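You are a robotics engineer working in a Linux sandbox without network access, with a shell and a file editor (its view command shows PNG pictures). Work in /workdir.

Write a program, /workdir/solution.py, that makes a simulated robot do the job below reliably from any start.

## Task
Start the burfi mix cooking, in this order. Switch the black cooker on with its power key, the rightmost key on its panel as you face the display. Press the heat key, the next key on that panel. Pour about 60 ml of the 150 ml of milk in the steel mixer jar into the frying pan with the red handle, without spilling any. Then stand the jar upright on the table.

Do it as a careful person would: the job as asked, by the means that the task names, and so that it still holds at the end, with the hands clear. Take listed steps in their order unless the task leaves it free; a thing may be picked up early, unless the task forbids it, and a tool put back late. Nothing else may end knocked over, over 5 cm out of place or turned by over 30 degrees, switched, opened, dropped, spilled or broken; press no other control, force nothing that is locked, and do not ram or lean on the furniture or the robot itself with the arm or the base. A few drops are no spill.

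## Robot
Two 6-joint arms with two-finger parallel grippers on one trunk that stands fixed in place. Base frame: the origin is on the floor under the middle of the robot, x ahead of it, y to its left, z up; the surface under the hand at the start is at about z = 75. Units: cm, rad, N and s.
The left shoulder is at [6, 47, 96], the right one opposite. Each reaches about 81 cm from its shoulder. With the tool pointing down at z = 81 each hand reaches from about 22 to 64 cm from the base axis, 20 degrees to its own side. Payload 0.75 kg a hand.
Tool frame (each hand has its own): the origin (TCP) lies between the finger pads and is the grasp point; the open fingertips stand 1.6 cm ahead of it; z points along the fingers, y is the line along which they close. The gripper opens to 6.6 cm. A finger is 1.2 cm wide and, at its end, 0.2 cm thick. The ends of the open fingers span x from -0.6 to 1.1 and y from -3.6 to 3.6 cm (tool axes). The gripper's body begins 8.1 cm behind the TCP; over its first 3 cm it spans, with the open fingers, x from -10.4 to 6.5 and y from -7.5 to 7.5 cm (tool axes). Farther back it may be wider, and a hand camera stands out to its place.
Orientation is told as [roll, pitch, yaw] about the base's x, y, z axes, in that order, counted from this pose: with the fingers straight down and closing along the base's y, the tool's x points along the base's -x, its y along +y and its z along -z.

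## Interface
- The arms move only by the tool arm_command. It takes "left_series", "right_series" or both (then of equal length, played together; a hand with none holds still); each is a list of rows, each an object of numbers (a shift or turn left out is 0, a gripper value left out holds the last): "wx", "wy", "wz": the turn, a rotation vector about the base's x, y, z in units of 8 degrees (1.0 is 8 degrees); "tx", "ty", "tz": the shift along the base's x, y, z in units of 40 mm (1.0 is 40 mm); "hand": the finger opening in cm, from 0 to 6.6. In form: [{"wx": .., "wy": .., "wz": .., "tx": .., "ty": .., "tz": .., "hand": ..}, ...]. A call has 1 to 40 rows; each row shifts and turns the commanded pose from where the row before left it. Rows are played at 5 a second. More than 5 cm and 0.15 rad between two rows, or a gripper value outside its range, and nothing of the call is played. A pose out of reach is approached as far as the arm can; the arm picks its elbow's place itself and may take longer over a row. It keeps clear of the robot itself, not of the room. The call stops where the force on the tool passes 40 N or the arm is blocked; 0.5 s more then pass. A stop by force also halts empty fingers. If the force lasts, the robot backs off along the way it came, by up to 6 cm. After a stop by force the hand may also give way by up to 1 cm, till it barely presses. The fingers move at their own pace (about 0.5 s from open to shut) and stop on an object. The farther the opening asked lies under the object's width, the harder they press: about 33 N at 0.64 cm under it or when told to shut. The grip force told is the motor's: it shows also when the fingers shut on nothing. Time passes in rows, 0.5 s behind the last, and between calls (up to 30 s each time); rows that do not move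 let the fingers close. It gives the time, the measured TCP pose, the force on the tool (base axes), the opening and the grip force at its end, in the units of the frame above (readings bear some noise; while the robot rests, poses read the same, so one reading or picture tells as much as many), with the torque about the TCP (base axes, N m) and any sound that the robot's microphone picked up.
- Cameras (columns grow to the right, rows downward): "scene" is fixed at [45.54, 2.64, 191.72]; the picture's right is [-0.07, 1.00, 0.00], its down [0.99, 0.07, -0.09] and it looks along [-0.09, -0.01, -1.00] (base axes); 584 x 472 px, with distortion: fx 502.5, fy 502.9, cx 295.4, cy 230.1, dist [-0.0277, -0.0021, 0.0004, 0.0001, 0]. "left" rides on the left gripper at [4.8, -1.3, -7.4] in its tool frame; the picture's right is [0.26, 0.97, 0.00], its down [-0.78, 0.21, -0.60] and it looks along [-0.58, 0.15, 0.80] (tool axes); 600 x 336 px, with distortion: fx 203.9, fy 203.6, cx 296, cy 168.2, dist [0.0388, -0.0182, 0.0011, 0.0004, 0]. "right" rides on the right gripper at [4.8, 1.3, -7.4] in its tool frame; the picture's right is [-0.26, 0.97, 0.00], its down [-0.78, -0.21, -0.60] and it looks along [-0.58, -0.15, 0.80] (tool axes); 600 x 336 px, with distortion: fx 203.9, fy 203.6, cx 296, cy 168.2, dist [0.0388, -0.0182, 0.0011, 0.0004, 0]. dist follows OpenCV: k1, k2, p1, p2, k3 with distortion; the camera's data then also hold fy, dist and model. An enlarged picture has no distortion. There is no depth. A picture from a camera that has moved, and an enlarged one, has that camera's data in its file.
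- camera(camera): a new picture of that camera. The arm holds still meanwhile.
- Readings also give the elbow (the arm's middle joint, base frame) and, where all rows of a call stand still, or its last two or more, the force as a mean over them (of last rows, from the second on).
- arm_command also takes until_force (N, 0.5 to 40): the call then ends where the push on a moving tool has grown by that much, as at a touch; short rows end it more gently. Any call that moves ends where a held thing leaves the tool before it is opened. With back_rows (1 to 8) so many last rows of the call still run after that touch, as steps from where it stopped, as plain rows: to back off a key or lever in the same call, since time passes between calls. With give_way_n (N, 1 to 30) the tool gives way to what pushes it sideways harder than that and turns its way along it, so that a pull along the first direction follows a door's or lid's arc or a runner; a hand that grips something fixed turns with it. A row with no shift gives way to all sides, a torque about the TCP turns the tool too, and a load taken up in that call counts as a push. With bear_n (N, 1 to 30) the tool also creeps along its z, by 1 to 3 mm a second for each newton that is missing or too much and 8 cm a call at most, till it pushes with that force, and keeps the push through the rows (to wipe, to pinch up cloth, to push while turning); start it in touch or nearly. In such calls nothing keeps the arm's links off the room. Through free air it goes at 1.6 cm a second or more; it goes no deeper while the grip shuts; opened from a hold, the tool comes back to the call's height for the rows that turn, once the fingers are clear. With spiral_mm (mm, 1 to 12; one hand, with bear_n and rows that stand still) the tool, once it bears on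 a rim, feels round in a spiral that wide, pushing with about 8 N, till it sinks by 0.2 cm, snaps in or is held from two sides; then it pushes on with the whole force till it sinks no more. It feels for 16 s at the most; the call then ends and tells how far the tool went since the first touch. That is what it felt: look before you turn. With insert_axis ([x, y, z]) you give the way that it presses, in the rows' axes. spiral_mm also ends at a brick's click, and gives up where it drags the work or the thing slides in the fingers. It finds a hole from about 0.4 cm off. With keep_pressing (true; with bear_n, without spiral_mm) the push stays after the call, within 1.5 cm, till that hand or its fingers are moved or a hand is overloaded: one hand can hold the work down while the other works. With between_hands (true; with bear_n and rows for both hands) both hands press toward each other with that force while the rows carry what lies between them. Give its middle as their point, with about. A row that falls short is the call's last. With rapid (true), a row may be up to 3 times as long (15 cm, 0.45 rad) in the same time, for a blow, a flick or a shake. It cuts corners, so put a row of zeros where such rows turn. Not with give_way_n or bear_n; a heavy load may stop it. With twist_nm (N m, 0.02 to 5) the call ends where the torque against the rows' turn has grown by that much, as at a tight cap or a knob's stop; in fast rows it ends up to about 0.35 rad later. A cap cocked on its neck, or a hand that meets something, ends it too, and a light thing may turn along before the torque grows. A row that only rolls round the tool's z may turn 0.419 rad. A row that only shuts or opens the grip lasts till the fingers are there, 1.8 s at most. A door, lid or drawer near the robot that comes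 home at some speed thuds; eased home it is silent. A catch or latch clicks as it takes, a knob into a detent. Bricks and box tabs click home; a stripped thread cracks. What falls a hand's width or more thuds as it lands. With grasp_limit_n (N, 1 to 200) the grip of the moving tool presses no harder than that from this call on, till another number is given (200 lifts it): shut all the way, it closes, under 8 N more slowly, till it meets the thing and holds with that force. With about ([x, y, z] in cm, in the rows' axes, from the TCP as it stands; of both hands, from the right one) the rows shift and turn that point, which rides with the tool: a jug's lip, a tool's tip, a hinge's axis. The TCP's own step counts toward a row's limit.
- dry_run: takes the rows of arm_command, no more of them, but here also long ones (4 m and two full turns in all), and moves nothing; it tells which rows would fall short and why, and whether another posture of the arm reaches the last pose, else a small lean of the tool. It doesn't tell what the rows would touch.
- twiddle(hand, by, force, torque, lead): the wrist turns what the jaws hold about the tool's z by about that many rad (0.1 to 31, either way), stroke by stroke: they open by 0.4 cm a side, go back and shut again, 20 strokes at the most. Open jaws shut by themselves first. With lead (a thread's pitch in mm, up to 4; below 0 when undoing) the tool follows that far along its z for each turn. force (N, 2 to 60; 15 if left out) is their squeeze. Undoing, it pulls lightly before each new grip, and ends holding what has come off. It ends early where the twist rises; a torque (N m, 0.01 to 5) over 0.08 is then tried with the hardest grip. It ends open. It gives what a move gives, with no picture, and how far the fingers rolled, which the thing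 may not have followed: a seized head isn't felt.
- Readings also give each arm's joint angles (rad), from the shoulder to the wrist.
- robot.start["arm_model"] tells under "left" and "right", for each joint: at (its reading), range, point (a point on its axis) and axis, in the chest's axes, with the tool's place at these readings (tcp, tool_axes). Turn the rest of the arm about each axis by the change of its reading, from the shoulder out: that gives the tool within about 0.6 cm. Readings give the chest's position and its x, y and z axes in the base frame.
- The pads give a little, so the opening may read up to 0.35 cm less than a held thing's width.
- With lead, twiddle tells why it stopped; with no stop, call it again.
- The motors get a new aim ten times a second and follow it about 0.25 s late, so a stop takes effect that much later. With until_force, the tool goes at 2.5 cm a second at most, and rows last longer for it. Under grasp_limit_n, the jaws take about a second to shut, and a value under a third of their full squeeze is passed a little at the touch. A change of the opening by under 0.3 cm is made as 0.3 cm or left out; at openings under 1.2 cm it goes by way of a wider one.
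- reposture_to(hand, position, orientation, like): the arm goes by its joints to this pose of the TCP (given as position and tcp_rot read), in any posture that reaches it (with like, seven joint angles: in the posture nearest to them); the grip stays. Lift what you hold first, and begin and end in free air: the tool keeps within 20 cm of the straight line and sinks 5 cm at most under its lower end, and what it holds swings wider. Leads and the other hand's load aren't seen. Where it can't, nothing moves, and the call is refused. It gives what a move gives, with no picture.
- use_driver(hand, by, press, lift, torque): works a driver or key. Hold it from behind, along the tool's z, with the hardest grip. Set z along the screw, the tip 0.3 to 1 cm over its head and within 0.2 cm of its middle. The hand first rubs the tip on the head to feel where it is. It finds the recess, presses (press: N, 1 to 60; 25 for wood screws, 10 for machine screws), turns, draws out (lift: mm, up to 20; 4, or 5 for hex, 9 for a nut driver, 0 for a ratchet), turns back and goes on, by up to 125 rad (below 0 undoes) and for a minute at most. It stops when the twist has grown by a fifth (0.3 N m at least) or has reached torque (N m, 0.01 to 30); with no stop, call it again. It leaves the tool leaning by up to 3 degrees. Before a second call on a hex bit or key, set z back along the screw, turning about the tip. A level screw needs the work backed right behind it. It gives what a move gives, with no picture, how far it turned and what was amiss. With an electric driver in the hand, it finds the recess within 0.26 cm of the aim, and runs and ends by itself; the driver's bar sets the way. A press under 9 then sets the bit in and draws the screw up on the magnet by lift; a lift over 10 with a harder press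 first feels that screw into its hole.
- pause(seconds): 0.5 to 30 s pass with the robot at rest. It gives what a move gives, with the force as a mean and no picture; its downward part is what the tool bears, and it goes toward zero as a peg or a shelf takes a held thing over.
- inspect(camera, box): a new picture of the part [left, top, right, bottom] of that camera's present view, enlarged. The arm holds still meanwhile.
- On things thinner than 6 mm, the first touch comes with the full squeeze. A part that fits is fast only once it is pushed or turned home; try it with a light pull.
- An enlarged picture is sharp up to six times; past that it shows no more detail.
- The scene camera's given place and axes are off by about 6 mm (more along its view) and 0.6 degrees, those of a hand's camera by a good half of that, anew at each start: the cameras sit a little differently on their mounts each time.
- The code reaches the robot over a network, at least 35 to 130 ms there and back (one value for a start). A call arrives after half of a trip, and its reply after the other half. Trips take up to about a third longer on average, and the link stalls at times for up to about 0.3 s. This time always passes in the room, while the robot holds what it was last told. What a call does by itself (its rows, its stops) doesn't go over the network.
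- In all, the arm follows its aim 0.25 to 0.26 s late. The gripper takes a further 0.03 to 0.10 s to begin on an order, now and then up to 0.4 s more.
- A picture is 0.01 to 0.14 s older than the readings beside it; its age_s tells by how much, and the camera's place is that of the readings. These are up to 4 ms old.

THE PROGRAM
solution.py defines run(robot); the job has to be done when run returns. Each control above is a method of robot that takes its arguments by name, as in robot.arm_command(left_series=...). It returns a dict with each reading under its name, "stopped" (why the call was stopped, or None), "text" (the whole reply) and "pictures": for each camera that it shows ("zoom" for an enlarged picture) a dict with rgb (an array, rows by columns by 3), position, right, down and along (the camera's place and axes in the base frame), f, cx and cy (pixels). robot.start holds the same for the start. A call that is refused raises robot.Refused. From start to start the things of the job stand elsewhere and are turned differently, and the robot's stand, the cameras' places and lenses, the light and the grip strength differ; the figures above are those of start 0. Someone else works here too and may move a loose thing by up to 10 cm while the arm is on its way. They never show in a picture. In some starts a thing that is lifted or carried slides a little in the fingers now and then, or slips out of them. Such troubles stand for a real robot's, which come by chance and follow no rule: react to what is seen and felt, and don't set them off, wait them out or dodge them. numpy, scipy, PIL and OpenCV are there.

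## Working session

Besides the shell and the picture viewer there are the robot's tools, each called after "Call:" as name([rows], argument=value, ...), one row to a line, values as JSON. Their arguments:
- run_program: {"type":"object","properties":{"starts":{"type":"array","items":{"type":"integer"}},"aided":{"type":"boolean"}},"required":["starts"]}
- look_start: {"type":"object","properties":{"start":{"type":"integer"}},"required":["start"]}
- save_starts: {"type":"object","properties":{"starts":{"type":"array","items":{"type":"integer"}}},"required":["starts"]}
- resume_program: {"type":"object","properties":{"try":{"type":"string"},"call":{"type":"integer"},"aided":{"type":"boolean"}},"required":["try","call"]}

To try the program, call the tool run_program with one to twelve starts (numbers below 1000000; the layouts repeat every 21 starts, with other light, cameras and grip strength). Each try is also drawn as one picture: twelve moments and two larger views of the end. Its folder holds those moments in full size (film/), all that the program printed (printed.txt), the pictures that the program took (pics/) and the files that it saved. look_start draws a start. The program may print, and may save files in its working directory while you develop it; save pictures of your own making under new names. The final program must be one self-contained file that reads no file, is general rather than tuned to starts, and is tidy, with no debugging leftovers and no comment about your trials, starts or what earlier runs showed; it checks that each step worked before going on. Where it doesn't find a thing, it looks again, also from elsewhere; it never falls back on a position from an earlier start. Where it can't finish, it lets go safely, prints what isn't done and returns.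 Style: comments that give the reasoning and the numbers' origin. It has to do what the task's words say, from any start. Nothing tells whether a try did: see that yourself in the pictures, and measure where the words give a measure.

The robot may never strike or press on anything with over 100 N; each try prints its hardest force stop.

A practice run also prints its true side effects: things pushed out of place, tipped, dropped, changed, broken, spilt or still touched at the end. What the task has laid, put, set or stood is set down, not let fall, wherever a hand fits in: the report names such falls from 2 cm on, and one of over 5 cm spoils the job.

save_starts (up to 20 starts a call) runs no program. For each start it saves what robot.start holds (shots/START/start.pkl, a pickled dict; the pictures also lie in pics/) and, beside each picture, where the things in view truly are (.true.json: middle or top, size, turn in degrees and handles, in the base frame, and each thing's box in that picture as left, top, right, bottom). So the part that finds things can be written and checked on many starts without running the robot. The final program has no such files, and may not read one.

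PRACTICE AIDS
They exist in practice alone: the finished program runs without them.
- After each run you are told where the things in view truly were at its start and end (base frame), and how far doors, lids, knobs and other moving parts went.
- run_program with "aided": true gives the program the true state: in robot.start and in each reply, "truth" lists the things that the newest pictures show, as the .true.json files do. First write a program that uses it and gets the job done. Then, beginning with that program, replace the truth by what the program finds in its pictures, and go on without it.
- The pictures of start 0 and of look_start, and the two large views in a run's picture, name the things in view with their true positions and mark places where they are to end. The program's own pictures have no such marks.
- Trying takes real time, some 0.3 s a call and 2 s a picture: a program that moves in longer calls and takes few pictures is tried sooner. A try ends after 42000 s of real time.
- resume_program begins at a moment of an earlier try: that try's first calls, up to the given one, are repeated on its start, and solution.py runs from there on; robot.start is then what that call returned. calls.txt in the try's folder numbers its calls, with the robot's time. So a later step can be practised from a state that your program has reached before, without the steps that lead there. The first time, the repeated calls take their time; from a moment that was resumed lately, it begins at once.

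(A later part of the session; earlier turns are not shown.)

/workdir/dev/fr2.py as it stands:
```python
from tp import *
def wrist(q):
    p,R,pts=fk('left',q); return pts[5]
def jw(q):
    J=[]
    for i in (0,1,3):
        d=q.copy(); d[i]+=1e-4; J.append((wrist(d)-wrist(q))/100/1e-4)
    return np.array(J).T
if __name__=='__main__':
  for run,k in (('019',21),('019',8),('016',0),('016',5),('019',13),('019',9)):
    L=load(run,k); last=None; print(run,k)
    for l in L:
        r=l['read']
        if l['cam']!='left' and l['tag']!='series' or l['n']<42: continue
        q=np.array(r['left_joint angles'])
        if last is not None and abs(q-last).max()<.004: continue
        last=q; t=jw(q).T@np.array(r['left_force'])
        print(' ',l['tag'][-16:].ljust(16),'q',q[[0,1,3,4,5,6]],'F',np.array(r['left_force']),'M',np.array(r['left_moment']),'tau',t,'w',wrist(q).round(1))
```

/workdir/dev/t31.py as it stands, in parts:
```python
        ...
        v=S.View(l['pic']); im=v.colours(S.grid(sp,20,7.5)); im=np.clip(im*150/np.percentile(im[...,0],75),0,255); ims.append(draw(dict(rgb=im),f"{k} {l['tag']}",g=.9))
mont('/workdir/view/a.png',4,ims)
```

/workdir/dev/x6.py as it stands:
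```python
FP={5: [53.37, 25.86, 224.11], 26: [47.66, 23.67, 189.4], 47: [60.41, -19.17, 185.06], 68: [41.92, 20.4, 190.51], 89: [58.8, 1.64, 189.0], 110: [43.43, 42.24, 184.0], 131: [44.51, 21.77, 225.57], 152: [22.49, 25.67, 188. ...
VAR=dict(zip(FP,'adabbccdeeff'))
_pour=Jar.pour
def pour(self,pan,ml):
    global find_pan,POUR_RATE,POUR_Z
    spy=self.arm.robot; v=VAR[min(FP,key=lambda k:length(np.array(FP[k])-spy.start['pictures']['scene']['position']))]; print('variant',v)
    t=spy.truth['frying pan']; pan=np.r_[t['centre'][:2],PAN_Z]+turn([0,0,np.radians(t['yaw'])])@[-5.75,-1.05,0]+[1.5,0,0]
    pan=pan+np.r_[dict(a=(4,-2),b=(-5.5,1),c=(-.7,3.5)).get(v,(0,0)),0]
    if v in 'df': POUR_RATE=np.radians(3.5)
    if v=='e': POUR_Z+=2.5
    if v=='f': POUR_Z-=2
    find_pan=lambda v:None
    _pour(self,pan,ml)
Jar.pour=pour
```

Call:
run_program(starts=[5,26,47,68,89,110,131,152,173,194,215,236], aided=true)

```text
start 5: the program ran to its end; ended at 100 s after 76 calls; force stops 0; side effects: none; picture: runs/022_start5/film.png
truly, at the start (base frame, cm): power key middle [31.5, -12.5, 81.1], slid to -0.0 (shut 0.0, open 0.0); heat key middle [31.5, -10.2, 81.1], slid to -0.0 (shut 0.0, open 0.0); mixer jar middle [24.9, 26.8, 80.1], turned 10.0 degrees; frying pan middle [51.5, 1.5, 85.4], turned -48.0 degrees; minus key middle [31.4, 12.5, 81.1], slid to -0.0 (shut 0.0, open 0.0); plus key middle [31.4, 10.2, 81.1], slid to -0.0 (shut 0.0, open 0.0); induction cooker middle [48.2, 0.0, 78.1], turned 90.0 degrees; checked towel middle [30.5, -29.2, 75.4], its own corners [[36.2, -39.8, 75.1], [36.0, -17.4, 75.1], [24.1, -19.0, 76.3], [24.4, -40.9, 75.7]], 34% lying open; ghee lump middle [46.2, -22.2, 76.3]; flowered plate middle [48.7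, -24.1, 76.0], turned 90.0 degrees; white plate middle [54.9, 30.5, 76.0], turned 90.0 degrees; polythene sheet middle [52.3, -21.7, 76.4], its own corners [[58.5, -25.9, 77.1], [51.3, -14.4, 77.6], [51.4, -15.7, 77.7], [56.8, -25.8, 79.7]], 44% lying open; wooden paddle middle [38.2, 46.3, 75.5], turned 90.0 degrees; mixer jar lid middle [27.8, 47.5, 76.9], turned 90.0 degrees
truly, at the end (base frame, cm): power key middle [31.5, -12.5, 81.1], slid to -0.0 (shut 0.0, open 0.0); heat key middle [31.5, -10.2, 81.1], slid to -0.0 (shut 0.0, open 0.0); mixer jar middle [25.0, 26.6, 80.1], turned 7.0 degrees; frying pan middle [51.5, 1.5, 85.4], turned -48.0 degrees; grinding rotor middle [25.0, 26.6, 79.0], turned to 0.0 degrees (shut 0.0, open 360.0); minus key middle [31.4, 12.5, 81.1], slid to -0.0 (shut 0.0, open 0.0); plus key middle [31.4, 10.2, 81.1], slid to -0.0 (shut 0.0, open 0.0); steel tumbler middle [30.5, -51.0, 80.0], turned 90.0 degrees; ghee jar lid middle [29.5, -61.5, 84.4], turned -110.0 degrees; mixer jar lid middle [27.8, 47.5, 76.9], turned 90.0 degrees; checked towel middle [30.5, -29.2, 75.4], its own corners [[36.2, -39.8, 75.1], [36.0, -17.4, 75.1], [24.1, -19.0, 76.3], [24.4, -40.9, 75.7]], 34% lying open; ghee jar middle [29.5, -61.5, 79.9], turned -110.0 degrees; wooden paddle middle [38.2, 46.3, 75.5], turned 90.0 degrees; speed knob middle [28.4, 57.7, 80.0], turned to 0.0 degrees (shut 0.0, open 120.0); cardamom jar lid middle [31.0, -71.5, 83.2], turned -120.0 degrees; peanut bowl middle [49.0, -45.5, 77.1], turned 90.0 degrees
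truly, parts that move: power key slides from 0 (shut) to 0 (open) mm: -0 at the start, -0 to -0 on the way, -0 at the end; heat key slides from 0 (shut) to 0 (open) mm: -0 at the start, -0 to -0 on the way, -0 at the end; minus key slides from 0 (shut) to 0 (open) mm: -0 at the start, -0 to -0 on the way, -0 at the end; plus key slides from 0 (shut) to 0 (open) mm: -0 at the start, -0 to -0 on the way, -0 at the end; speed knob turns from 0 (shut) to 120 (open) degrees: 0 at the start, 0 to 0 on the way, 0 at the end; grinding rotor turns from 0 (shut) to 360 (open) degrees: 0 at the start, 0 to 0 on the way, 0 at the end
variant a
Both keys were pressed, 56 ml were poured, and the jar stands upright.

start 26: the program ran to its end; ended at 106 s after 77 calls; force stops 0; side effects: spilled 2 ml, and the words allow no drop; picture: runs/022_start26/film.png
truly, at the start (base frame, cm): power key middle [31.5, -12.5, 81.1], slid to -0.0 (shut 0.0, open 0.0); heat key middle [31.5, -10.2, 81.1], slid to -0.0 (shut 0.0, open 0.0); mixer jar middle [24.9, 26.8, 80.1], turned 10.0 degrees; frying pan middle [51.5, 1.5, 85.4], turned -48.0 degrees; minus key middle [31.4, 12.5, 81.1], slid to -0.0 (shut 0.0, open 0.0); plus key middle [31.4, 10.2, 81.1], slid to -0.0 (shut 0.0, open 0.0); induction cooker middle [48.2, 0.0, 78.1], turned 90.0 degrees; checked towel middle [30.5, -29.2, 75.4], its own corners [[36.2, -39.8, 75.1], [36.0, -17.4, 75.1], [24.1, -19.0, 76.3], [24.4, -40.9, 75.7]], 34% lying open; ghee lump middle [46.2, -22.2, 76.3]; flowered plate middle [48.7, -24.1, 76.0], turned 90.0 degrees; polythene sheet middle [52.3, -21.7, 76.4], its own corners [[58.5, -25.9, 77.1], [51.3, -14.4, 77.6], [51.4, -15.7, 77.7], [56.8, -25.8, 79.7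]], 44% lying open; white plate middle [54.9, 30.5, 76.0], turned 90.0 degrees; wooden paddle middle [38.2, 46.3, 75.5], turned 90.0 degrees; mixer jar lid middle [27.8, 47.5, 76.9], turned 90.0 degrees
truly, at the end (base frame, cm): power key middle [31.5, -12.5, 81.1], slid to -0.0 (shut 0.0, open 0.0); heat key middle [31.5, -10.2, 81.1], slid to -0.0 (shut 0.0, open 0.0); mixer jar middle [24.9, 26.6, 80.1], turned 5.0 degrees; frying pan middle [51.5, 1.5, 85.4], turned -48.0 degrees; minus key middle [31.4, 12.5, 81.1], slid to -0.0 (shut 0.0, open 0.0); plus key middle [31.4, 10.2, 81.1], slid to -0.0 (shut 0.0, open 0.0); steel tumbler middle [30.5, -51.0, 80.0], turned 90.0 degrees; ghee jar lid middle [29.5, -61.5, 84.4], turned -110.0 degrees; mixer jar lid middle [27.8, 47.5, 76.9], turned 90.0 degrees; checked towel middle [30.5, -29.2, 75.4], its own corners [[36.2, -39.8, 75.1], [36.0, -17.4, 75.1], [24.1, -19.0, 76.3], [24.4, -40.9, 75.7]], 34% lying open; ghee jar middle [29.5, -61.5, 79.9], turned -110.0 degrees; wooden paddle middle [38.2, 46.3, 75.5], turned 90.0 degrees; speed knob middle [28.4, 57.7, 80.0], turned to 0.0 degrees (shut 0.0, open 120.0); cardamom jar lid middle [31.0, -71.5, 83.2], turned -120.0 degrees; peanut bowl middle [49.0, -45.5, 77.1], turned 90.0 degrees; cardamom jar middle [31.0, -71.5, 79.3], turned -120.0 degrees
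truly, parts that move: power key slides from 0 (shut) to 0 (open) mm: -0 at the start, -0 to -0 on the way, -0 at the end; heat key slides from 0 (shut) to 0 (open) mm: -0 at the start, -0 to -0 on the way, -0 at the end; minus key slides from 0 (shut) to 0 (open) mm: -0 at the start, -0 to -0 on the way, -0 at the end; plus key slides from 0 (shut) to 0 (open) mm: -0 at the start, -0 to -0 on the way, -0 at the end; speed knob turns from 0 (shut) to 120 (open) degrees: 0 at the start, 0 to 0 on the way, 0 at the end; grinding rotor turns from 0 (shut) to 360 (open) degrees: -0 at the start, -0.1 to -0 on the way, -0.1 at the end
variant d
Both keys were pressed, 61 ml were poured, and the jar stands upright.

start 47: the program ran to its end; ended at 110 s after 76 calls; force stops 0; side effects: spilled 3 ml, and the words allow no drop; picture: runs/022_start47/film.png
truly, at the start (base frame, cm): power key middle [31.5, -12.5, 81.1], slid to -0.0 (shut 0.0, open 0.0); heat key middle [31.5, -10.2, 81.1], slid to -0.0 (shut 0.0, open 0.0); mixer jar middle [24.9, 26.8, 80.1], turned 10.0 degrees; frying pan middle [51.5, 1.5, 85.4], turned -48.0 degrees; minus key middle [31.5, 12.5, 81.1], slid to -0.0 (shut 0.0, open 0.0); plus key middle [31.5, 10.2, 81.1], slid to -0.0 (shut 0.0, open 0.0); induction cooker middle [48.2, 0.0, 78.1], turned 90.0 degrees; checked towel middle [30.5, -29.2, 75.4], its own corners [[36.2, -39.8, 75.1], [35.9, -17.4, 75.1], [24.0, -19.0, 76.3], [24.4, -40.9, 75.7]], 34% lying open; ghee lump middle [46.2, -22.2, 76.3]; flowered plate middle [48.7, -24.1, 76.0], turned 90.0 degrees; polythene sheet middle [52.3, -21.7, 76.4], its own corners [[58.5, -25.9, 77.1], [51.3, -14.4, 77.6], [51.4, -15.7, 77.7], [56.8, -25.8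, 79.7]], 44% lying open
truly, at the end (base frame, cm): power key middle [31.5, -12.5, 81.1], slid to -0.0 (shut 0.0, open 0.0); heat key middle [31.5, -10.2, 81.1], slid to -0.0 (shut 0.0, open 0.0); mixer jar middle [24.8, 26.6, 80.1], turned 7.0 degrees; frying pan middle [51.5, 1.5, 85.4], turned -48.0 degrees; grinding rotor middle [24.8, 26.6, 79.0], turned to -0.0 degrees (shut 0.0, open 360.0); minus key middle [31.5, 12.5, 81.1], slid to -0.0 (shut 0.0, open 0.0); plus key middle [31.5, 10.2, 81.1], slid to -0.0 (shut 0.0, open 0.0); steel tumbler middle [30.5, -51.0, 80.0], turned 90.0 degrees; ghee jar lid middle [29.5, -61.5, 84.4], turned -110.0 degrees; mixer jar lid middle [27.8, 47.5, 76.9], turned 90.0 degrees; checked towel middle [30.5, -29.2, 75.4], its own corners [[36.2, -39.8, 75.1], [35.9, -17.4, 75.1], [24.0, -19.0, 76.3], [24.4, -40.9, 75.7]], 34% lying open; ghee jar middle [29.5, -61.5, 79.9], turned -110.0 degrees; wooden paddle middle [38.2, 46.2, 75.5], turned 90.0 degrees; speed knob middle [28.4, 57.7, 80.0], turned to 0.0 degrees (shut 0.0, open 120.0); cardamom jar lid middle [31.0, -71.5, 83.2], turned -120.0 degrees; peanut bowl middle [49.0, -45.5, 77.1], turned 90.0 degrees
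truly, parts that move: power key slides from 0 (shut) to 0 (open) mm: -0 at the start, -0 to -0 on the way, -0 at the end; heat key slides from 0 (shut) to 0 (open) mm: -0 at the start, -0 to -0 on the way, -0 at the end; minus key slides from 0 (shut) to 0 (open) mm: -0 at the start, -0 to -0 on the way, -0 at the end; plus key slides from 0 (shut) to 0 (open) mm: -0 at the start, -0 to -0 on the way, -0 at the end; speed knob turns from 0 (shut) to 120 (open) degrees: 0 at the start, 0 to 0 on the way, 0 at the end; grinding rotor turns from 0 (shut) to 360 (open) degrees: 0 at the start, 0 to 0 on the way, -0 at the end
variant a
Both keys were pressed, 67 ml were poured, and the jar stands upright.

start 68: the program ran to its end; ended at 147 s after 113 calls; force stops 0; side effects: mixer jar tipped; spilled 132 ml or g; spilled 132 ml, and the words allow no drop; something was spilt; picture: runs/022_start68/film.png
truly, at the start (base frame, cm): power key middle [31.5, -12.5, 81.1], slid to -0.0 (shut 0.0, open 0.0); heat key middle [31.5, -10.2, 81.1], slid to -0.0 (shut 0.0, open 0.0); mixer jar middle [24.9, 26.8, 80.1], turned 10.0 degrees; frying pan middle [51.5, 1.5, 85.4], turned -48.0 degrees; minus key middle [31.4, 12.5, 81.1], slid to -0.0 (shut 0.0, open 0.0); plus key middle [31.4, 10.2, 81.1], slid to -0.0 (shut 0.0, open 0.0); induction cooker middle [48.2, 0.0, 78.1], turned 90.0 degrees; checked towel middle [30.5, -29.2, 75.4], its own corners [[36.2, -39.8, 75.1], [36.0, -17.4, 75.1], [24.1, -19.0, 76.3], [24.4, -40.9, 75.7]], 34% lying open; ghee lump middle [46.2, -22.2, 76.3]; flowered plate middle [48.7, -24.1, 76.0], turned 90.0 degrees; polythene sheet middle [52.3, -21.7, 76.4], its own corners [[58.5, -25.9, 77.1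], [51.3, -14.4, 77.6], [51.4, -15.7, 77.7], [56.8, -25.8, 79.7]], 44% lying open; white plate middle [54.9, 30.5, 76.0], turned 90.0 degrees; wooden paddle middle [38.2, 46.3, 75.5], turned 90.0 degrees; mixer jar lid middle [27.8, 47.5, 76.9], turned 90.0 degrees
truly, at the end (base frame, cm): power key middle [31.5, -12.5, 81.1], slid to -0.0 (shut 0.0, open 0.0); heat key middle [31.5, -10.2, 81.1], slid to -0.0 (shut 0.0, open 0.0); mixer jar middle [23.4, 37.4, 79.6], turned -2.0 degrees; frying pan middle [51.5, 1.5, 85.4], turned -48.0 degrees; steel tumbler middle [30.5, -51.0, 80.0], turned 90.0 degrees; mixer jar lid middle [28.4, 49.0, 76.9], turned 86.0 degrees; ghee jar lid middle [29.5, -61.5, 84.4], turned -110.0 degrees; checked towel middle [30.5, -29.2, 75.4], its own corners [[36.2, -39.8, 75.1], [36.0, -17.4, 75.1], [24.1, -19.0, 76.3], [24.4, -40.9, 75.7]], 34% lying open; ghee jar middle [29.5, -61.5, 79.9], turned -110.0 degrees; wooden paddle middle [38.2, 46.3, 75.5], turned 90.0 degrees; burfi portion middle [46.7, 49.9, 77.1]; cardamom jar lid middle [31.0, -71.5, 83.2], turned -120.0 degrees; peanut bowl middle [49.0, -45.5, 77.1], turned 90.0 degrees; burfi portion middle [52.3, 55.8, 77.2]; wooden board middle [52.5, 52.5, 75.6], turned 93.0 degrees; cardamom jar middle [31.0, -71.5, 79.3], turned -120.0 degrees
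truly, parts that move: power key slides from 0 (shut) to 0 (open) mm: -0 at the start, -0 to -0 on the way, -0 at the end; heat key slides from 0 (shut) to 0 (open) mm: -0 at the start, -0 to -0 on the way, -0 at the end; minus key slides from 0 (shut) to 0 (open) mm: -0 at the start, -0 to -0 on the way, -0 at the end; plus key slides from 0 (shut) to 0 (open) mm: -0 at the start, -0 to -0 on the way, -0 at the end; speed knob turns from 0 (shut) to 120 (open) degrees: 0 at the start, 0 to 0 on the way, 0 at the end
!! 50 take stopped in row 11 (left hand): the held thing left the tool; the commanded pose is now the measured one
The jar slipped out of the fingers; milk may have been spilled.
Stopped, because the jar wasn't found standing upright on the table. Not done: pouring the milk and standing the jar.

start 89: the program ran to its end; ended at 103 s after 76 calls; force stops 0; side effects: none; picture: runs/022_start89/film.png
truly, at the start (base frame, cm): power key middle [31.5, -12.5, 81.1], slid to -0.0 (shut 0.0, open 0.0); heat key middle [31.5, -10.2, 81.1], slid to -0.0 (shut 0.0, open 0.0); mixer jar middle [24.9, 26.8, 80.1], turned 10.0 degrees; frying pan middle [51.5, 1.5, 85.4], turned -48.0 degrees; plus key middle [31.4, 10.2, 81.1], slid to -0.0 (shut 0.0, open 0.0); minus key middle [31.4, 12.5, 81.1], slid to -0.0 (shut 0.0, open 0.0); induction cooker middle [48.2, 0.0, 78.1], turned 90.0 degrees; checked towel middle [30.5, -29.2, 75.4], its own corners [[36.2, -39.8, 75.1], [36.0, -17.4, 75.1], [24.1, -19.0, 76.3], [24.4, -40.9, 75.7]], 34% lying open; ghee lump middle [46.2, -22.2, 76.3]; flowered plate middle [48.7, -24.1, 76.0], turned 90.0 degrees; polythene sheet middle [52.3, -21.7, 76.4], its own corners [[58.5, -25.9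, 77.1], [51.3, -14.4, 77.6], [51.4, -15.7, 77.7], [56.8, -25.8, 79.7]], 44% lying open
truly, at the end (base frame, cm): power key middle [31.5, -12.5, 81.1], slid to -0.0 (shut 0.0, open 0.0); heat key middle [31.5, -10.2, 81.1], slid to -0.0 (shut 0.0, open 0.0); mixer jar middle [24.8, 26.6, 80.1], turned 5.0 degrees; frying pan middle [51.5, 1.5, 85.4], turned -48.0 degrees; minus key middle [31.4, 12.5, 81.1], slid to -0.0 (shut 0.0, open 0.0); plus key middle [31.4, 10.2, 81.1], slid to -0.0 (shut 0.0, open 0.0); steel tumbler middle [30.5, -51.0, 80.0], turned 90.0 degrees; ghee jar lid middle [29.5, -61.5, 84.4], turned -110.0 degrees; mixer jar lid middle [27.8, 47.5, 76.9], turned 90.0 degrees; checked towel middle [30.5, -29.2, 75.4], its own corners [[36.2, -39.8, 75.1], [36.0, -17.4, 75.1], [24.1, -19.0, 76.3], [24.4, -40.9, 75.7]], 34% lying open; ghee jar middle [29.5, -61.5, 79.9], turned -110.0 degrees; wooden paddle middle [38.2, 46.3, 75.5], turned 90.0 degrees; speed knob middle [28.4, 57.7, 80.0], turned to 0.0 degrees (shut 0.0, open 120.0); cardamom jar lid middle [31.0, -71.5, 83.2], turned -120.0 degrees; peanut bowl middle [49.0, -45.5, 77.1], turned 90.0 degrees; cardamom jar middle [31.0, -71.5, 79.3], turned -120.0 degrees
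truly, parts that move: power key slides from 0 (shut) to 0 (open) mm: -0 at the start, -0 to -0 on the way, -0 at the end; heat key slides from 0 (shut) to 0 (open) mm: -0 at the start, -0 to -0 on the way, -0 at the end; plus key slides from 0 (shut) to 0 (open) mm: -0 at the start, -0 to -0 on the way, -0 at the end; minus key slides from 0 (shut) to 0 (open) mm: -0 at the start, -0 to -0 on the way, -0 at the end; speed knob turns from 0 (shut) to 120 (open) degrees: 0 at the start, 0 to 0 on the way, 0 at the end; grinding rotor turns from 0 (shut) to 360 (open) degrees: 0 at the start, 0 to 0 on the way, 0 at the end
variant b
Both keys were pressed, 60 ml were poured, and the jar stands upright.

start 110: the program ran to its end; ended at 104 s after 76 calls; force stops 0; side effects: none; picture: runs/022_start110/film.png
truly, at the start (base frame, cm): power key middle [31.5, -12.5, 81.1], slid to -0.0 (shut 0.0, open 0.0); heat key middle [31.5, -10.2, 81.1], slid to -0.0 (shut 0.0, open 0.0); mixer jar middle [24.9, 26.8, 80.1], turned 10.0 degrees; frying pan middle [51.5, 1.5, 85.4], turned -48.0 degrees; minus key middle [31.4, 12.5, 81.1], slid to -0.0 (shut 0.0, open 0.0); plus key middle [31.4, 10.2, 81.1], slid to -0.0 (shut 0.0, open 0.0); checked towel middle [30.5, -29.2, 75.4], its own corners [[36.2, -39.8, 75.1], [36.0, -17.4, 75.1], [24.1, -19.0, 76.3], [24.4, -40.9, 75.7]], 34% lying open; white plate middle [54.9, 30.5, 76.0], turned 90.0 degrees; induction cooker middle [48.2, 0.0, 78.1], turned 90.0 degrees; ghee lump middle [46.2, -22.2, 76.3]; wooden paddle middle [38.2, 46.3, 75.5], turned 90.0 degrees; mixer jar lid middle [27.8, 47.5, 76.9], turned 90.0 degrees; flowered plate middle [48.7, -24.1, 76.0], turned 90.0 degrees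; polythene sheet middle [52.3, -21.7, 76.4], its own corners [[58.5, -25.9, 77.1], [51.3, -14.4, 77.6], [51.4, -15.7, 77.7], [56.8, -25.8, 79.7]], 44% lying open; burfi portion middle [46.7, 49.9, 77.1]; speed knob middle [28.4, 57.7, 80.0], turned to 0.0 degrees (shut 0.0, open 120.0)
truly, at the end (base frame, cm): power key middle [31.5, -12.5, 81.1], slid to -0.0 (shut 0.0, open 0.0); heat key middle [31.5, -10.2, 81.1], slid to -0.0 (shut 0.0, open 0.0); mixer jar middle [24.9, 26.8, 80.1], turned 7.0 degrees; frying pan middle [51.5, 1.5, 85.4], turned -48.0 degrees; minus key middle [31.4, 12.5, 81.1], slid to -0.0 (shut 0.0, open 0.0); plus key middle [31.4, 10.2, 81.1], slid to -0.0 (shut 0.0, open 0.0); steel tumbler middle [30.5, -51.0, 80.0], turned 90.0 degrees; ghee jar lid middle [29.5, -61.5, 84.4], turned -110.0 degrees; mixer jar lid middle [27.8, 47.5, 76.9], turned 90.0 degrees; checked towel middle [30.5, -29.2, 75.4], its own corners [[36.2, -39.8, 75.1], [36.0, -17.4, 75.1], [24.1, -19.0, 76.3], [24.4, -40.9, 75.7]], 34% lying open; ghee jar middle [29.5, -61.5, 79.9], turned -110.0 degrees; wooden paddle middle [38.2, 46.3, 75.5], turned 90.0 degrees; speed knob middle [28.4, 57.7, 80.0], turned to 0.0 degrees (shut 0.0, open 120.0); cardamom jar lid middle [31.0, -71.5, 83.2], turned -120.0 degrees; peanut bowl middle [49.0, -45.5, 77.1], turned 90.0 degrees; cardamom jar middle [31.0, -71.5, 79.3], turned -120.0 degrees
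truly, parts that move: power key slides from 0 (shut) to 0 (open) mm: -0 at the start, -0 to -0 on the way, -0 at the end; heat key slides from 0 (shut) to 0 (open) mm: -0 at the start, -0 to -0 on the way, -0 at the end; minus key slides from 0 (shut) to 0 (open) mm: -0 at the start, -0 to -0 on the way, -0 at the end; plus key slides from 0 (shut) to 0 (open) mm: -0 at the start, -0 to -0 on the way, -0 at the end; speed knob turns from 0 (shut) to 120 (open) degrees: 0 at the start, 0 to 0 on the way, 0 at the end; grinding rotor turns from 0 (shut) to 360 (open) degrees: -0.1 at the start, -0.2 to -0.1 on the way, -0.2 at the end
variant c
Both keys were pressed, 56 ml were poured, and the jar stands upright.

start 131: the program ran to its end; ended at 103 s after 76 calls; force stops 0; side effects: none; picture: runs/022_start131/film.png
truly, at the start (base frame, cm): power key middle [31.5, -12.5, 81.1], slid to -0.0 (shut 0.0, open 0.0); heat key middle [31.5, -10.2, 81.1], slid to -0.0 (shut 0.0, open 0.0); mixer jar middle [24.9, 26.8, 80.1], turned 10.0 degrees; frying pan middle [51.5, 1.5, 85.4], turned -48.0 degrees; plus key middle [31.4, 10.2, 81.1], slid to -0.0 (shut 0.0, open 0.0); minus key middle [31.4, 12.5, 81.1], slid to -0.0 (shut 0.0, open 0.0); induction cooker middle [48.2, 0.0, 78.1], turned 90.0 degrees; checked towel middle [30.5, -29.2, 75.4], its own corners [[36.2, -39.8, 75.1], [36.0, -17.4, 75.1], [24.1, -19.0, 76.3], [24.4, -40.9, 75.7]], 34% lying open; ghee lump middle [46.2, -22.2, 76.3]; flowered plate middle [48.7, -24.1, 76.0], turned 90.0 degrees; polythene sheet middle [52.3, -21.7, 76.4], its own corners [[58.5, -25.9, 77.1], [51.3, -14.4, 77.6], [51.4, -15.7, 77.7], [56.8, -25.8, 79.7]], 44% lying open
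truly, at the end (base frame, cm): power key middle [31.5, -12.5, 81.1], slid to -0.0 (shut 0.0, open 0.0); heat key middle [31.5, -10.2, 81.1], slid to -0.0 (shut 0.0, open 0.0); mixer jar middle [24.9, 26.6, 80.1], turned 7.0 degrees; frying pan middle [51.5, 1.5, 85.4], turned -48.0 degrees; minus key middle [31.4, 12.5, 81.1], slid to -0.0 (shut 0.0, open 0.0); plus key middle [31.4, 10.2, 81.1], slid to -0.0 (shut 0.0, open 0.0); steel tumbler middle [30.5, -51.0, 80.0], turned 90.0 degrees; ghee jar lid middle [29.5, -61.5, 84.4], turned -110.0 degrees; mixer jar lid middle [27.8, 47.5, 76.9], turned 90.0 degrees; checked towel middle [30.5, -29.2, 75.4], its own corners [[36.2, -39.8, 75.1], [36.0, -17.4, 75.1], [24.1, -19.0, 76.3], [24.4, -40.9, 75.7]], 34% lying open; ghee jar middle [29.5, -61.5, 79.9], turned -110.0 degrees; wooden paddle middle [38.2, 46.3, 75.5], turned 90.0 degrees; speed knob middle [28.4, 57.7, 80.0], turned to 0.0 degrees (shut 0.0, open 120.0); cardamom jar lid middle [31.0, -71.5, 83.2], turned -120.0 degrees; peanut bowl middle [49.0, -45.5, 77.1], turned 90.0 degrees; cardamom jar middle [31.0, -71.5, 79.3], turned -120.0 degrees
truly, parts that move: power key slides from 0 (shut) to 0 (open) mm: -0 at the start, -0 to -0 on the way, -0 at the end; heat key slides from 0 (shut) to 0 (open) mm: -0 at the start, -0 to -0 on the way, -0 at the end; plus key slides from 0 (shut) to 0 (open) mm: -0 at the start, -0 to -0 on the way, -0 at the end; minus key slides from 0 (shut) to 0 (open) mm: -0 at the start, -0 to -0 on the way, -0 at the end; speed knob turns from 0 (shut) to 120 (open) degrees: 0 at the start, 0 to 0 on the way, 0 at the end; grinding rotor turns from 0 (shut) to 360 (open) degrees: 0.1 at the start, 0.1 to 0.1 on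 the way, 0.1 at the end
variant c
Both keys were pressed, 56 ml were poured, and the jar stands upright.

start 152: the program ran to its end; ended at 106 s after 77 calls; force stops 0; side effects: none; picture: runs/022_start152/film.png
truly, at the start (base frame, cm): power key middle [31.5, -12.5, 81.1], slid to -0.0 (shut 0.0, open 0.0); heat key middle [31.5, -10.2, 81.1], slid to -0.0 (shut 0.0, open 0.0); mixer jar middle [24.9, 26.8, 80.1], turned 10.0 degrees; frying pan middle [51.5, 1.5, 85.4], turned -48.0 degrees; minus key middle [31.4, 12.5, 81.1], slid to -0.0 (shut 0.0, open 0.0); plus key middle [31.4, 10.2, 81.1], slid to -0.0 (shut 0.0, open 0.0); checked towel middle [30.5, -29.2, 75.4], its own corners [[36.2, -39.8, 75.1], [36.0, -17.4, 75.1], [24.1, -19.0, 76.3], [24.4, -40.9, 75.7]], 34% lying open; white plate middle [54.9, 30.5, 76.0], turned 90.0 degrees; induction cooker middle [48.2, 0.0, 78.1], turned 90.0 degrees; ghee lump middle [46.2, -22.2, 76.3]; wooden paddle middle [38.2, 46.3, 75.5], turned 90.0 degrees; flowered plate middle [48.7, -24.1, 76.0], turned 90.0 degrees; mixer jar lid middle [27.8, 47.5, 76.9], turned 90.0 degrees; polythene sheet middle [52.3, -21.7, 76.4], its own corners [[58.5, -25.9, 77.1], [51.3, -14.4, 77.6], [51.4, -15.7, 77.7], [56.8, -25.8, 79.7]], 44% lying open; burfi portion middle [46.7, 49.9, 77.1]; speed knob middle [28.4, 57.7, 80.0], turned to 0.0 degrees (shut 0.0, open 120.0)
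truly, at the end (base frame, cm): power key middle [31.5, -12.5, 81.1], slid to -0.0 (shut 0.0, open 0.0); heat key middle [31.5, -10.2, 81.1], slid to -0.0 (shut 0.0, open 0.0); mixer jar middle [24.9, 26.6, 80.1], turned 5.0 degrees; frying pan middle [51.5, 1.5, 85.4], turned -48.0 degrees; minus key middle [31.4, 12.5, 81.1], slid to -0.0 (shut 0.0, open 0.0); plus key middle [31.4, 10.2, 81.1], slid to -0.0 (shut 0.0, open 0.0); steel tumbler middle [30.5, -51.0, 80.0], turned 90.0 degrees; ghee jar lid middle [29.5, -61.5, 84.4], turned -110.0 degrees; mixer jar lid middle [27.8, 47.5, 76.9], turned 90.0 degrees; checked towel middle [30.5, -29.2, 75.4], its own corners [[36.2, -39.8, 75.1], [36.0, -17.4, 75.1], [24.1, -19.0, 76.3], [24.4, -40.9, 75.7]], 34% lying open; ghee jar middle [29.5, -61.5, 79.9], turned -110.0 degrees; wooden paddle middle [38.2, 46.3, 75.5], turned 90.0 degrees; speed knob middle [28.4, 57.7, 80.0], turned to 0.0 degrees (shut 0.0, open 120.0); cardamom jar lid middle [31.0, -71.5, 83.2], turned -120.0 degrees; peanut bowl middle [49.0, -45.5, 77.1], turned 90.0 degrees; cardamom jar middle [31.0, -71.5, 79.3], turned -120.0 degrees
truly, parts that move: power key slides from 0 (shut) to 0 (open) mm: -0 at the start, -0 to -0 on the way, -0 at the end; heat key slides from 0 (shut) to 0 (open) mm: -0 at the start, -0 to -0 on the way, -0 at the end; minus key slides from 0 (shut) to 0 (open) mm: -0 at the start, -0 to -0 on the way, -0 at the end; plus key slides from 0 (shut) to 0 (open) mm: -0 at the start, -0 to -0 on the way, -0 at the end; speed knob turns from 0 (shut) to 120 (open) degrees: 0 at the start, 0 to 0 on the way, 0 at the end; grinding rotor turns from 0 (shut) to 360 (open) degrees: 0 at the start, 0 to 0 on the way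, 0 at the end
variant d
Both keys were pressed, 61 ml were poured, and the jar stands upright.

start 173: the program ran to its end; ended at 112 s after 80 calls; force stops 0; side effects: none; picture: runs/022_start173/film.png
truly, at the start (base frame, cm): power key middle [31.5, -12.5, 81.1], slid to -0.0 (shut 0.0, open 0.0); heat key middle [31.5, -10.2, 81.1], slid to -0.0 (shut 0.0, open 0.0); mixer jar middle [24.9, 26.8, 80.1], turned 10.0 degrees; frying pan middle [51.5, 1.5, 85.4], turned -48.0 degrees; minus key middle [31.5, 12.5, 81.1], slid to -0.0 (shut 0.0, open 0.0); plus key middle [31.5, 10.2, 81.1], slid to -0.0 (shut 0.0, open 0.0); induction cooker middle [48.2, 0.0, 78.1], turned 90.0 degrees; checked towel middle [30.5, -29.2, 75.4], its own corners [[36.2, -39.8, 75.1], [35.9, -17.4, 75.1], [24.0, -19.0, 76.3], [24.4, -40.9, 75.7]], 34% lying open; ghee lump middle [46.2, -22.2, 76.3]; flowered plate middle [48.7, -24.1, 76.0], turned 90.0 degrees; white plate middle [54.9, 30.5, 76.0], turned 90.0 degrees; polythene sheet middle [52.3, -21.7, 76.4], its own corners [[58.5, -25.9, 77.1], [51.3, -14.4, 77.6], [51.4, -15.7, 77.7], [56.8, -25.8, 79.7]], 44% lying open; wooden paddle middle [38.2, 46.2, 75.5], turned 90.0 degrees; mixer jar lid middle [27.8, 47.5, 76.9], turned 90.0 degrees
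truly, at the end (base frame, cm): power key middle [31.5, -12.5, 81.1], slid to -0.0 (shut 0.0, open 0.0); heat key middle [31.5, -10.2, 81.1], slid to -0.0 (shut 0.0, open 0.0); mixer jar middle [25.1, 26.5, 80.1], turned 6.0 degrees; frying pan middle [51.5, 1.5, 85.4], turned -48.0 degrees; minus key middle [31.5, 12.5, 81.1], slid to -0.0 (shut 0.0, open 0.0); plus key middle [31.5, 10.2, 81.1], slid to -0.0 (shut 0.0, open 0.0); steel tumbler middle [30.5, -51.0, 80.0], turned 90.0 degrees; ghee jar lid middle [29.5, -61.5, 84.4], turned -110.0 degrees; mixer jar lid middle [27.8, 47.5, 76.9], turned 90.0 degrees; checked towel middle [30.5, -29.2, 75.4], its own corners [[36.2, -39.8, 75.1], [35.9, -17.4, 75.1], [24.0, -19.0, 76.3], [24.4, -40.9, 75.7]], 34% lying open; ghee jar middle [29.5, -61.5, 79.9], turned -110.0 degrees; wooden paddle middle [38.2, 46.2, 75.5], turned 90.0 degrees; speed knob middle [28.4, 57.7, 80.0], turned to 0.0 degrees (shut 0.0, open 120.0); cardamom jar lid middle [31.0, -71.5, 83.2], turned -120.0 degrees; peanut bowl middle [49.0, -45.5, 77.1], turned 90.0 degrees; cardamom jar middle [31.0, -71.5, 79.3], turned -120.0 degrees
truly, parts that move: power key slides from 0 (shut) to 0 (open) mm: -0 at the start, -0 to -0 on the way, -0 at the end; heat key slides from 0 (shut) to 0 (open) mm: -0 at the start, -0 to -0 on the way, -0 at the end; minus key slides from 0 (shut) to 0 (open) mm: -0 at the start, -0 to -0 on the way, -0 at the end; plus key slides from 0 (shut) to 0 (open) mm: -0 at the start, -0 to -0 on the way, -0 at the end; speed knob turns from 0 (shut) to 120 (open) degrees: 0 at the start, 0 to 0 on the way, 0 at the end; grinding rotor turns from 0 (shut) to 360 (open) degrees: 0.1 at the start, 0 to 0.1 on the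 way, 0 at the end
variant e
Both keys were pressed, 52 ml were poured, and the jar stands upright.

start 194: the program ran to its end; ended at 104 s after 76 calls; force stops 0; side effects: none; picture: runs/022_start194/film.png
truly, at the start (base frame, cm): power key middle [31.5, -12.5, 81.1], slid to -0.0 (shut 0.0, open 0.0); heat key middle [31.5, -10.2, 81.1], slid to -0.0 (shut 0.0, open 0.0); mixer jar middle [24.9, 26.8, 80.1], turned 10.0 degrees; frying pan middle [51.5, 1.5, 85.4], turned -48.0 degrees; minus key middle [31.5, 12.5, 81.1], slid to -0.0 (shut 0.0, open 0.0); plus key middle [31.5, 10.2, 81.1], slid to -0.0 (shut 0.0, open 0.0); induction cooker middle [48.2, 0.0, 78.1], turned 90.0 degrees; checked towel middle [30.5, -29.2, 75.4], its own corners [[36.2, -39.8, 75.1], [35.9, -17.4, 75.1], [24.0, -19.0, 76.3], [24.4, -40.9, 75.7]], 34% lying open; ghee lump middle [46.2, -22.2, 76.3]; flowered plate middle [48.7, -24.1, 76.0], turned 90.0 degrees; polythene sheet middle [52.3, -21.7, 76.4], its own corners [[58.5, -25.9, 77.1], [51.3, -14.4, 77.6], [51.4, -15.7, 77.7], [56.8, -25.8, 79.7]], 44% lying open
truly, at the end (base frame, cm): power key middle [31.5, -12.5, 81.1], slid to -0.0 (shut 0.0, open 0.0); heat key middle [31.5, -10.2, 81.1], slid to -0.0 (shut 0.0, open 0.0); mixer jar middle [24.8, 26.7, 80.1], turned 6.0 degrees; frying pan middle [51.5, 1.5, 85.4], turned -48.0 degrees; grinding rotor middle [24.8, 26.7, 79.0], turned to 0.1 degrees (shut 0.0, open 360.0); minus key middle [31.5, 12.5, 81.1], slid to -0.0 (shut 0.0, open 0.0); plus key middle [31.5, 10.2, 81.1], slid to -0.0 (shut 0.0, open 0.0); steel tumbler middle [30.5, -51.0, 80.0], turned 90.0 degrees; ghee jar lid middle [29.5, -61.5, 84.4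], turned -110.0 degrees; mixer jar lid middle [27.8, 47.5, 76.9], turned 90.0 degrees; checked towel middle [30.5, -29.2, 75.4], its own corners [[36.2, -39.8, 75.1], [35.9, -17.4, 75.1], [24.0, -19.0, 76.3], [24.4, -40.9, 75.7]], 34% lying open; ghee jar middle [29.5, -61.5, 79.9], turned -110.0 degrees; wooden paddle middle [38.2, 46.2, 75.5], turned 90.0 degrees; speed knob middle [28.4, 57.7, 80.0], turned to 0.0 degrees (shut 0.0, open 120.0); cardamom jar lid middle [31.0, -71.5, 83.2], turned -120.0 degrees; peanut bowl middle [49.0, -45.5, 77.1], turned 90.0 degrees
truly, parts that move: power key slides from 0 (shut) to 0 (open) mm: -0 at the start, -0 to -0 on the way, -0 at the end; heat key slides from 0 (shut) to 0 (open) mm: -0 at the start, -0 to -0 on the way, -0 at the end; minus key slides from 0 (shut) to 0 (open) mm: -0 at the start, -0 to -0 on the way, -0 at the end; plus key slides from 0 (shut) to 0 (open) mm: -0 at the start, -0 to -0 on the way, -0 at the end; speed knob turns from 0 (shut) to 120 (open) degrees: 0 at the start, 0 to 0 on the way, 0 at the end; grinding rotor turns from 0 (shut) to 360 (open) degrees: -0 at the start, -0 to 0.1 on the way, 0.1 at the end
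variant e
Both keys were pressed, 51 ml were poured, and the jar stands upright.

start 215: the program ran to its end; ended at 113 s after 77 calls; force stops 0; side effects: none; picture: runs/022_start215/film.png
truly, at the start (base frame, cm): power key middle [31.5, -12.5, 81.1], slid to -0.0 (shut 0.0, open 0.0); heat key middle [31.5, -10.2, 81.1], slid to -0.0 (shut 0.0, open 0.0); mixer jar middle [24.9, 26.8, 80.1], turned 10.0 degrees; frying pan middle [51.5, 1.5, 85.4], turned -48.0 degrees; minus key middle [31.4, 12.5, 81.1], slid to -0.0 (shut 0.0, open 0.0); plus key middle [31.4, 10.2, 81.1], slid to -0.0 (shut 0.0, open 0.0); induction cooker middle [48.2, 0.0, 78.1], turned 90.0 degrees; ghee lump middle [46.2, -22.2, 76.3]; checked towel middle [30.5, -29.2, 75.4], its own corners [[36.2, -39.8, 75.1], [36.0, -17.4, 75.1], [24.1, -19.0, 76.3], [24.4, -40.9, 75.7]], 34% lying open; flowered plate middle [48.7, -24.1, 76.0], turned 90.0 degrees; white plate middle [54.9, 30.5, 76.0], turned 90.0 degrees; polythene sheet middle [52.3, -21.7, 76.4], its own corners [[58.5, -25.9, 77.1], [51.3, -14.4, 77.6], [51.4, -15.7, 77.7], [56.8, -25.8, 79.7]], 44% lying open; wooden paddle middle [38.2, 46.3, 75.5], turned 90.0 degrees; mixer jar lid middle [27.8, 47.5, 76.9], turned 90.0 degrees
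truly, at the end (base frame, cm): power key middle [31.5, -12.5, 81.1], slid to -0.0 (shut 0.0, open 0.0); heat key middle [31.5, -10.2, 81.1], slid to -0.0 (shut 0.0, open 0.0); mixer jar middle [24.9, 26.5, 80.1], turned 6.0 degrees; frying pan middle [51.5, 1.5, 85.4], turned -48.0 degrees; minus key middle [31.4, 12.5, 81.1], slid to -0.0 (shut 0.0, open 0.0); plus key middle [31.4, 10.2, 81.1], slid to -0.0 (shut 0.0, open 0.0); steel tumbler middle [30.5, -51.0, 80.0], turned 90.0 degrees; ghee jar lid middle [29.5, -61.5, 84.4], turned -110.0 degrees; mixer jar lid middle [27.8, 47.5, 76.9], turned 90.0 degrees; checked towel middle [30.5, -29.2, 75.4], its own corners [[36.2, -39.8, 75.1], [36.0, -17.4, 75.1], [24.1, -19.0, 76.3], [24.4, -40.9, 75.7]], 34% lying open; ghee jar middle [29.5, -61.5, 79.9], turned -110.0 degrees; wooden paddle middle [38.2, 46.3, 75.5], turned 90.0 degrees; speed knob middle [28.4, 57.7, 80.0], turned to 0.0 degrees (shut 0.0, open 120.0); cardamom jar lid middle [31.0, -71.5, 83.2], turned -120.0 degrees; peanut bowl middle [49.0, -45.5, 77.1], turned 90.0 degrees; cardamom jar middle [31.0, -71.5, 79.3], turned -120.0 degrees
truly, parts that move: power key slides from 0 (shut) to 0 (open) mm: -0 at the start, -0 to -0 on the way, -0 at the end; heat key slides from 0 (shut) to 0 (open) mm: -0 at the start, -0 to -0 on the way, -0 at the end; minus key slides from 0 (shut) to 0 (open) mm: -0 at the start, -0 to -0 on the way, -0 at the end; plus key slides from 0 (shut) to 0 (open) mm: -0 at the start, -0 to -0 on the way, -0 at the end; speed knob turns from 0 (shut) to 120 (open) degrees: 0 at the start, 0 to 0 on the way, 0 at the end; grinding rotor turns from 0 (shut) to 360 (open) degrees: 0 at the start, 0 to 0.1 on the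 way, 0 at the end
variant f
Both keys were pressed, 64 ml were poured, and the jar stands upright.

start 236: the program ran to its end; ended at 111 s after 77 calls; force stops 0; side effects: none; picture: runs/022_start236/film.png
truly, at the start (base frame, cm): power key middle [31.5, -12.5, 81.1], slid to -0.0 (shut 0.0, open 0.0); heat key middle [31.5, -10.2, 81.1], slid to -0.0 (shut 0.0, open 0.0); mixer jar middle [24.9, 26.8, 80.1], turned 10.0 degrees; frying pan middle [51.5, 1.5, 85.4], turned -48.0 degrees; minus key middle [31.5, 12.5, 81.1], slid to -0.0 (shut 0.0, open 0.0); plus key middle [31.5, 10.2, 81.1], slid to -0.0 (shut 0.0, open 0.0); checked towel middle [30.5, -29.2, 75.4], its own corners [[36.2, -39.8, 75.1], [35.9, -17.4, 75.1], [24.0, -19.0, 76.3], [24.4, -40.9, 75.7]], 34% lying open; induction cooker middle [48.2, 0.0, 78.1], turned 90.0 degrees; ghee lump middle [46.2, -22.2, 76.3]; flowered plate middle [48.7, -24.1, 76.0], turned 90.0 degrees; polythene sheet middle [52.3, -21.7, 76.4], its own corners [[58.5, -25.9, 77.1], [51.3, -14.4, 77.6], [51.4, -15.7, 77.7], [56.8, -25.8, 79.7]], 44% lying open
truly, at the end (base frame, cm): power key middle [31.5, -12.5, 81.1], slid to -0.0 (shut 0.0, open 0.0); heat key middle [31.5, -10.2, 81.1], slid to -0.0 (shut 0.0, open 0.0); mixer jar middle [25.0, 26.2, 80.1], turned 5.0 degrees; frying pan middle [51.5, 1.5, 85.4], turned -48.0 degrees; minus key middle [31.5, 12.5, 81.1], slid to -0.0 (shut 0.0, open 0.0); plus key middle [31.5, 10.2, 81.1], slid to -0.0 (shut 0.0, open 0.0); steel tumbler middle [30.5, -51.0, 80.0], turned 90.0 degrees; ghee jar lid middle [29.5, -61.5, 84.4], turned -110.0 degrees; mixer jar lid middle [27.8, 47.5, 76.9], turned 90.0 degrees;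 checked towel middle [30.5, -29.2, 75.4], its own corners [[36.2, -39.8, 75.1], [35.9, -17.4, 75.1], [24.0, -19.0, 76.3], [24.4, -40.9, 75.7]], 34% lying open; ghee jar middle [29.5, -61.5, 79.9], turned -110.0 degrees; wooden paddle middle [38.2, 46.2, 75.5], turned 90.0 degrees; speed knob middle [28.4, 57.7, 80.0], turned to 0.0 degrees (shut 0.0, open 120.0); cardamom jar lid middle [31.0, -71.5, 83.2], turned -120.0 degrees; peanut bowl middle [49.0, -45.5, 77.1], turned 90.0 degrees; cardamom jar middle [31.0, -71.5, 79.3], turned -120.0 degrees
truly, parts that move: power key slides from 0 (shut) to 0 (open) mm: -0 at the start, -0 to -0 on the way, -0 at the end; heat key slides from 0 (shut) to 0 (open) mm: -0 at the start, -0 to -0 on the way, -0 at the end; minus key slides from 0 (shut) to 0 (open) mm: -0 at the start, -0 to -0 on the way, -0 at the end; plus key slides from 0 (shut) to 0 (open) mm: -0 at the start, -0 to -0 on the way, -0 at the end; speed knob turns from 0 (shut) to 120 (open) degrees: 0 at the start, 0 to 0 on the way, 0 at the end; grinding rotor turns from 0 (shut) to 360 (open) degrees: 0.1 at the start, 0 to 0.1 on the way, -0 at the end
variant f
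Both keys were pressed, 55 ml were poured, and the jar stands upright.
```

```bash
cd /workdir/dev; sed -i "s/mont('\/workdir\/view\/a.png',4,ims)/mont('\/workdir\/view\/a.png',6,ims)/" t31.py; python t31.py 022 5 47 89 110 131 26 152 173 194 215 236 | cut -c1-130
```

```text
==  5 zerr   0.8 panerr [ 1.5 -0.1] gauges [(149, 1.6), (93, 1.73)]
== 47 zerr   0.8 panerr [0.1 1.6] gauges [(148, 1.95), (81, 1.9)]
== 89 zerr   0.8 panerr [0.8 0.3] gauges [(150, 1.53), (90, 1.56)]
== 110 zerr   0.8 panerr [1.5 0.9] gauges [(151, 1.68), (95, 1.72)]
== 131 zerr   0.8 panerr [1.5 1.3] gauges [(147, 1.72), (91, 1.73)]
== 26 zerr   0.9 panerr [ 1.8 -0.1] gauges [(150, 1.83), (89, 1.8)]
== 152 zerr   0.9 panerr [ 1.1 -0.4] gauges [(151, 1.65), (90, 1.62)]
== 173 zerr   0.8 panerr [ 1.5 -0.4] gauges [(151, 1.45), (150, 1.47), (98, 1.44), (98, 1.46)]
== 194 zerr   0.9 panerr [-0.2  0.3] gauges [(151, 1.92), (100, 1.76)]
== 215 zerr   0.8 panerr [ 0.5 -0.1] gauges [(150, 1.65), (87, 1.65)]
== 236 zerr   0.8 panerr [ 1.1 -0.4] gauges [(150, 1.72), (95, 1.71)]
```

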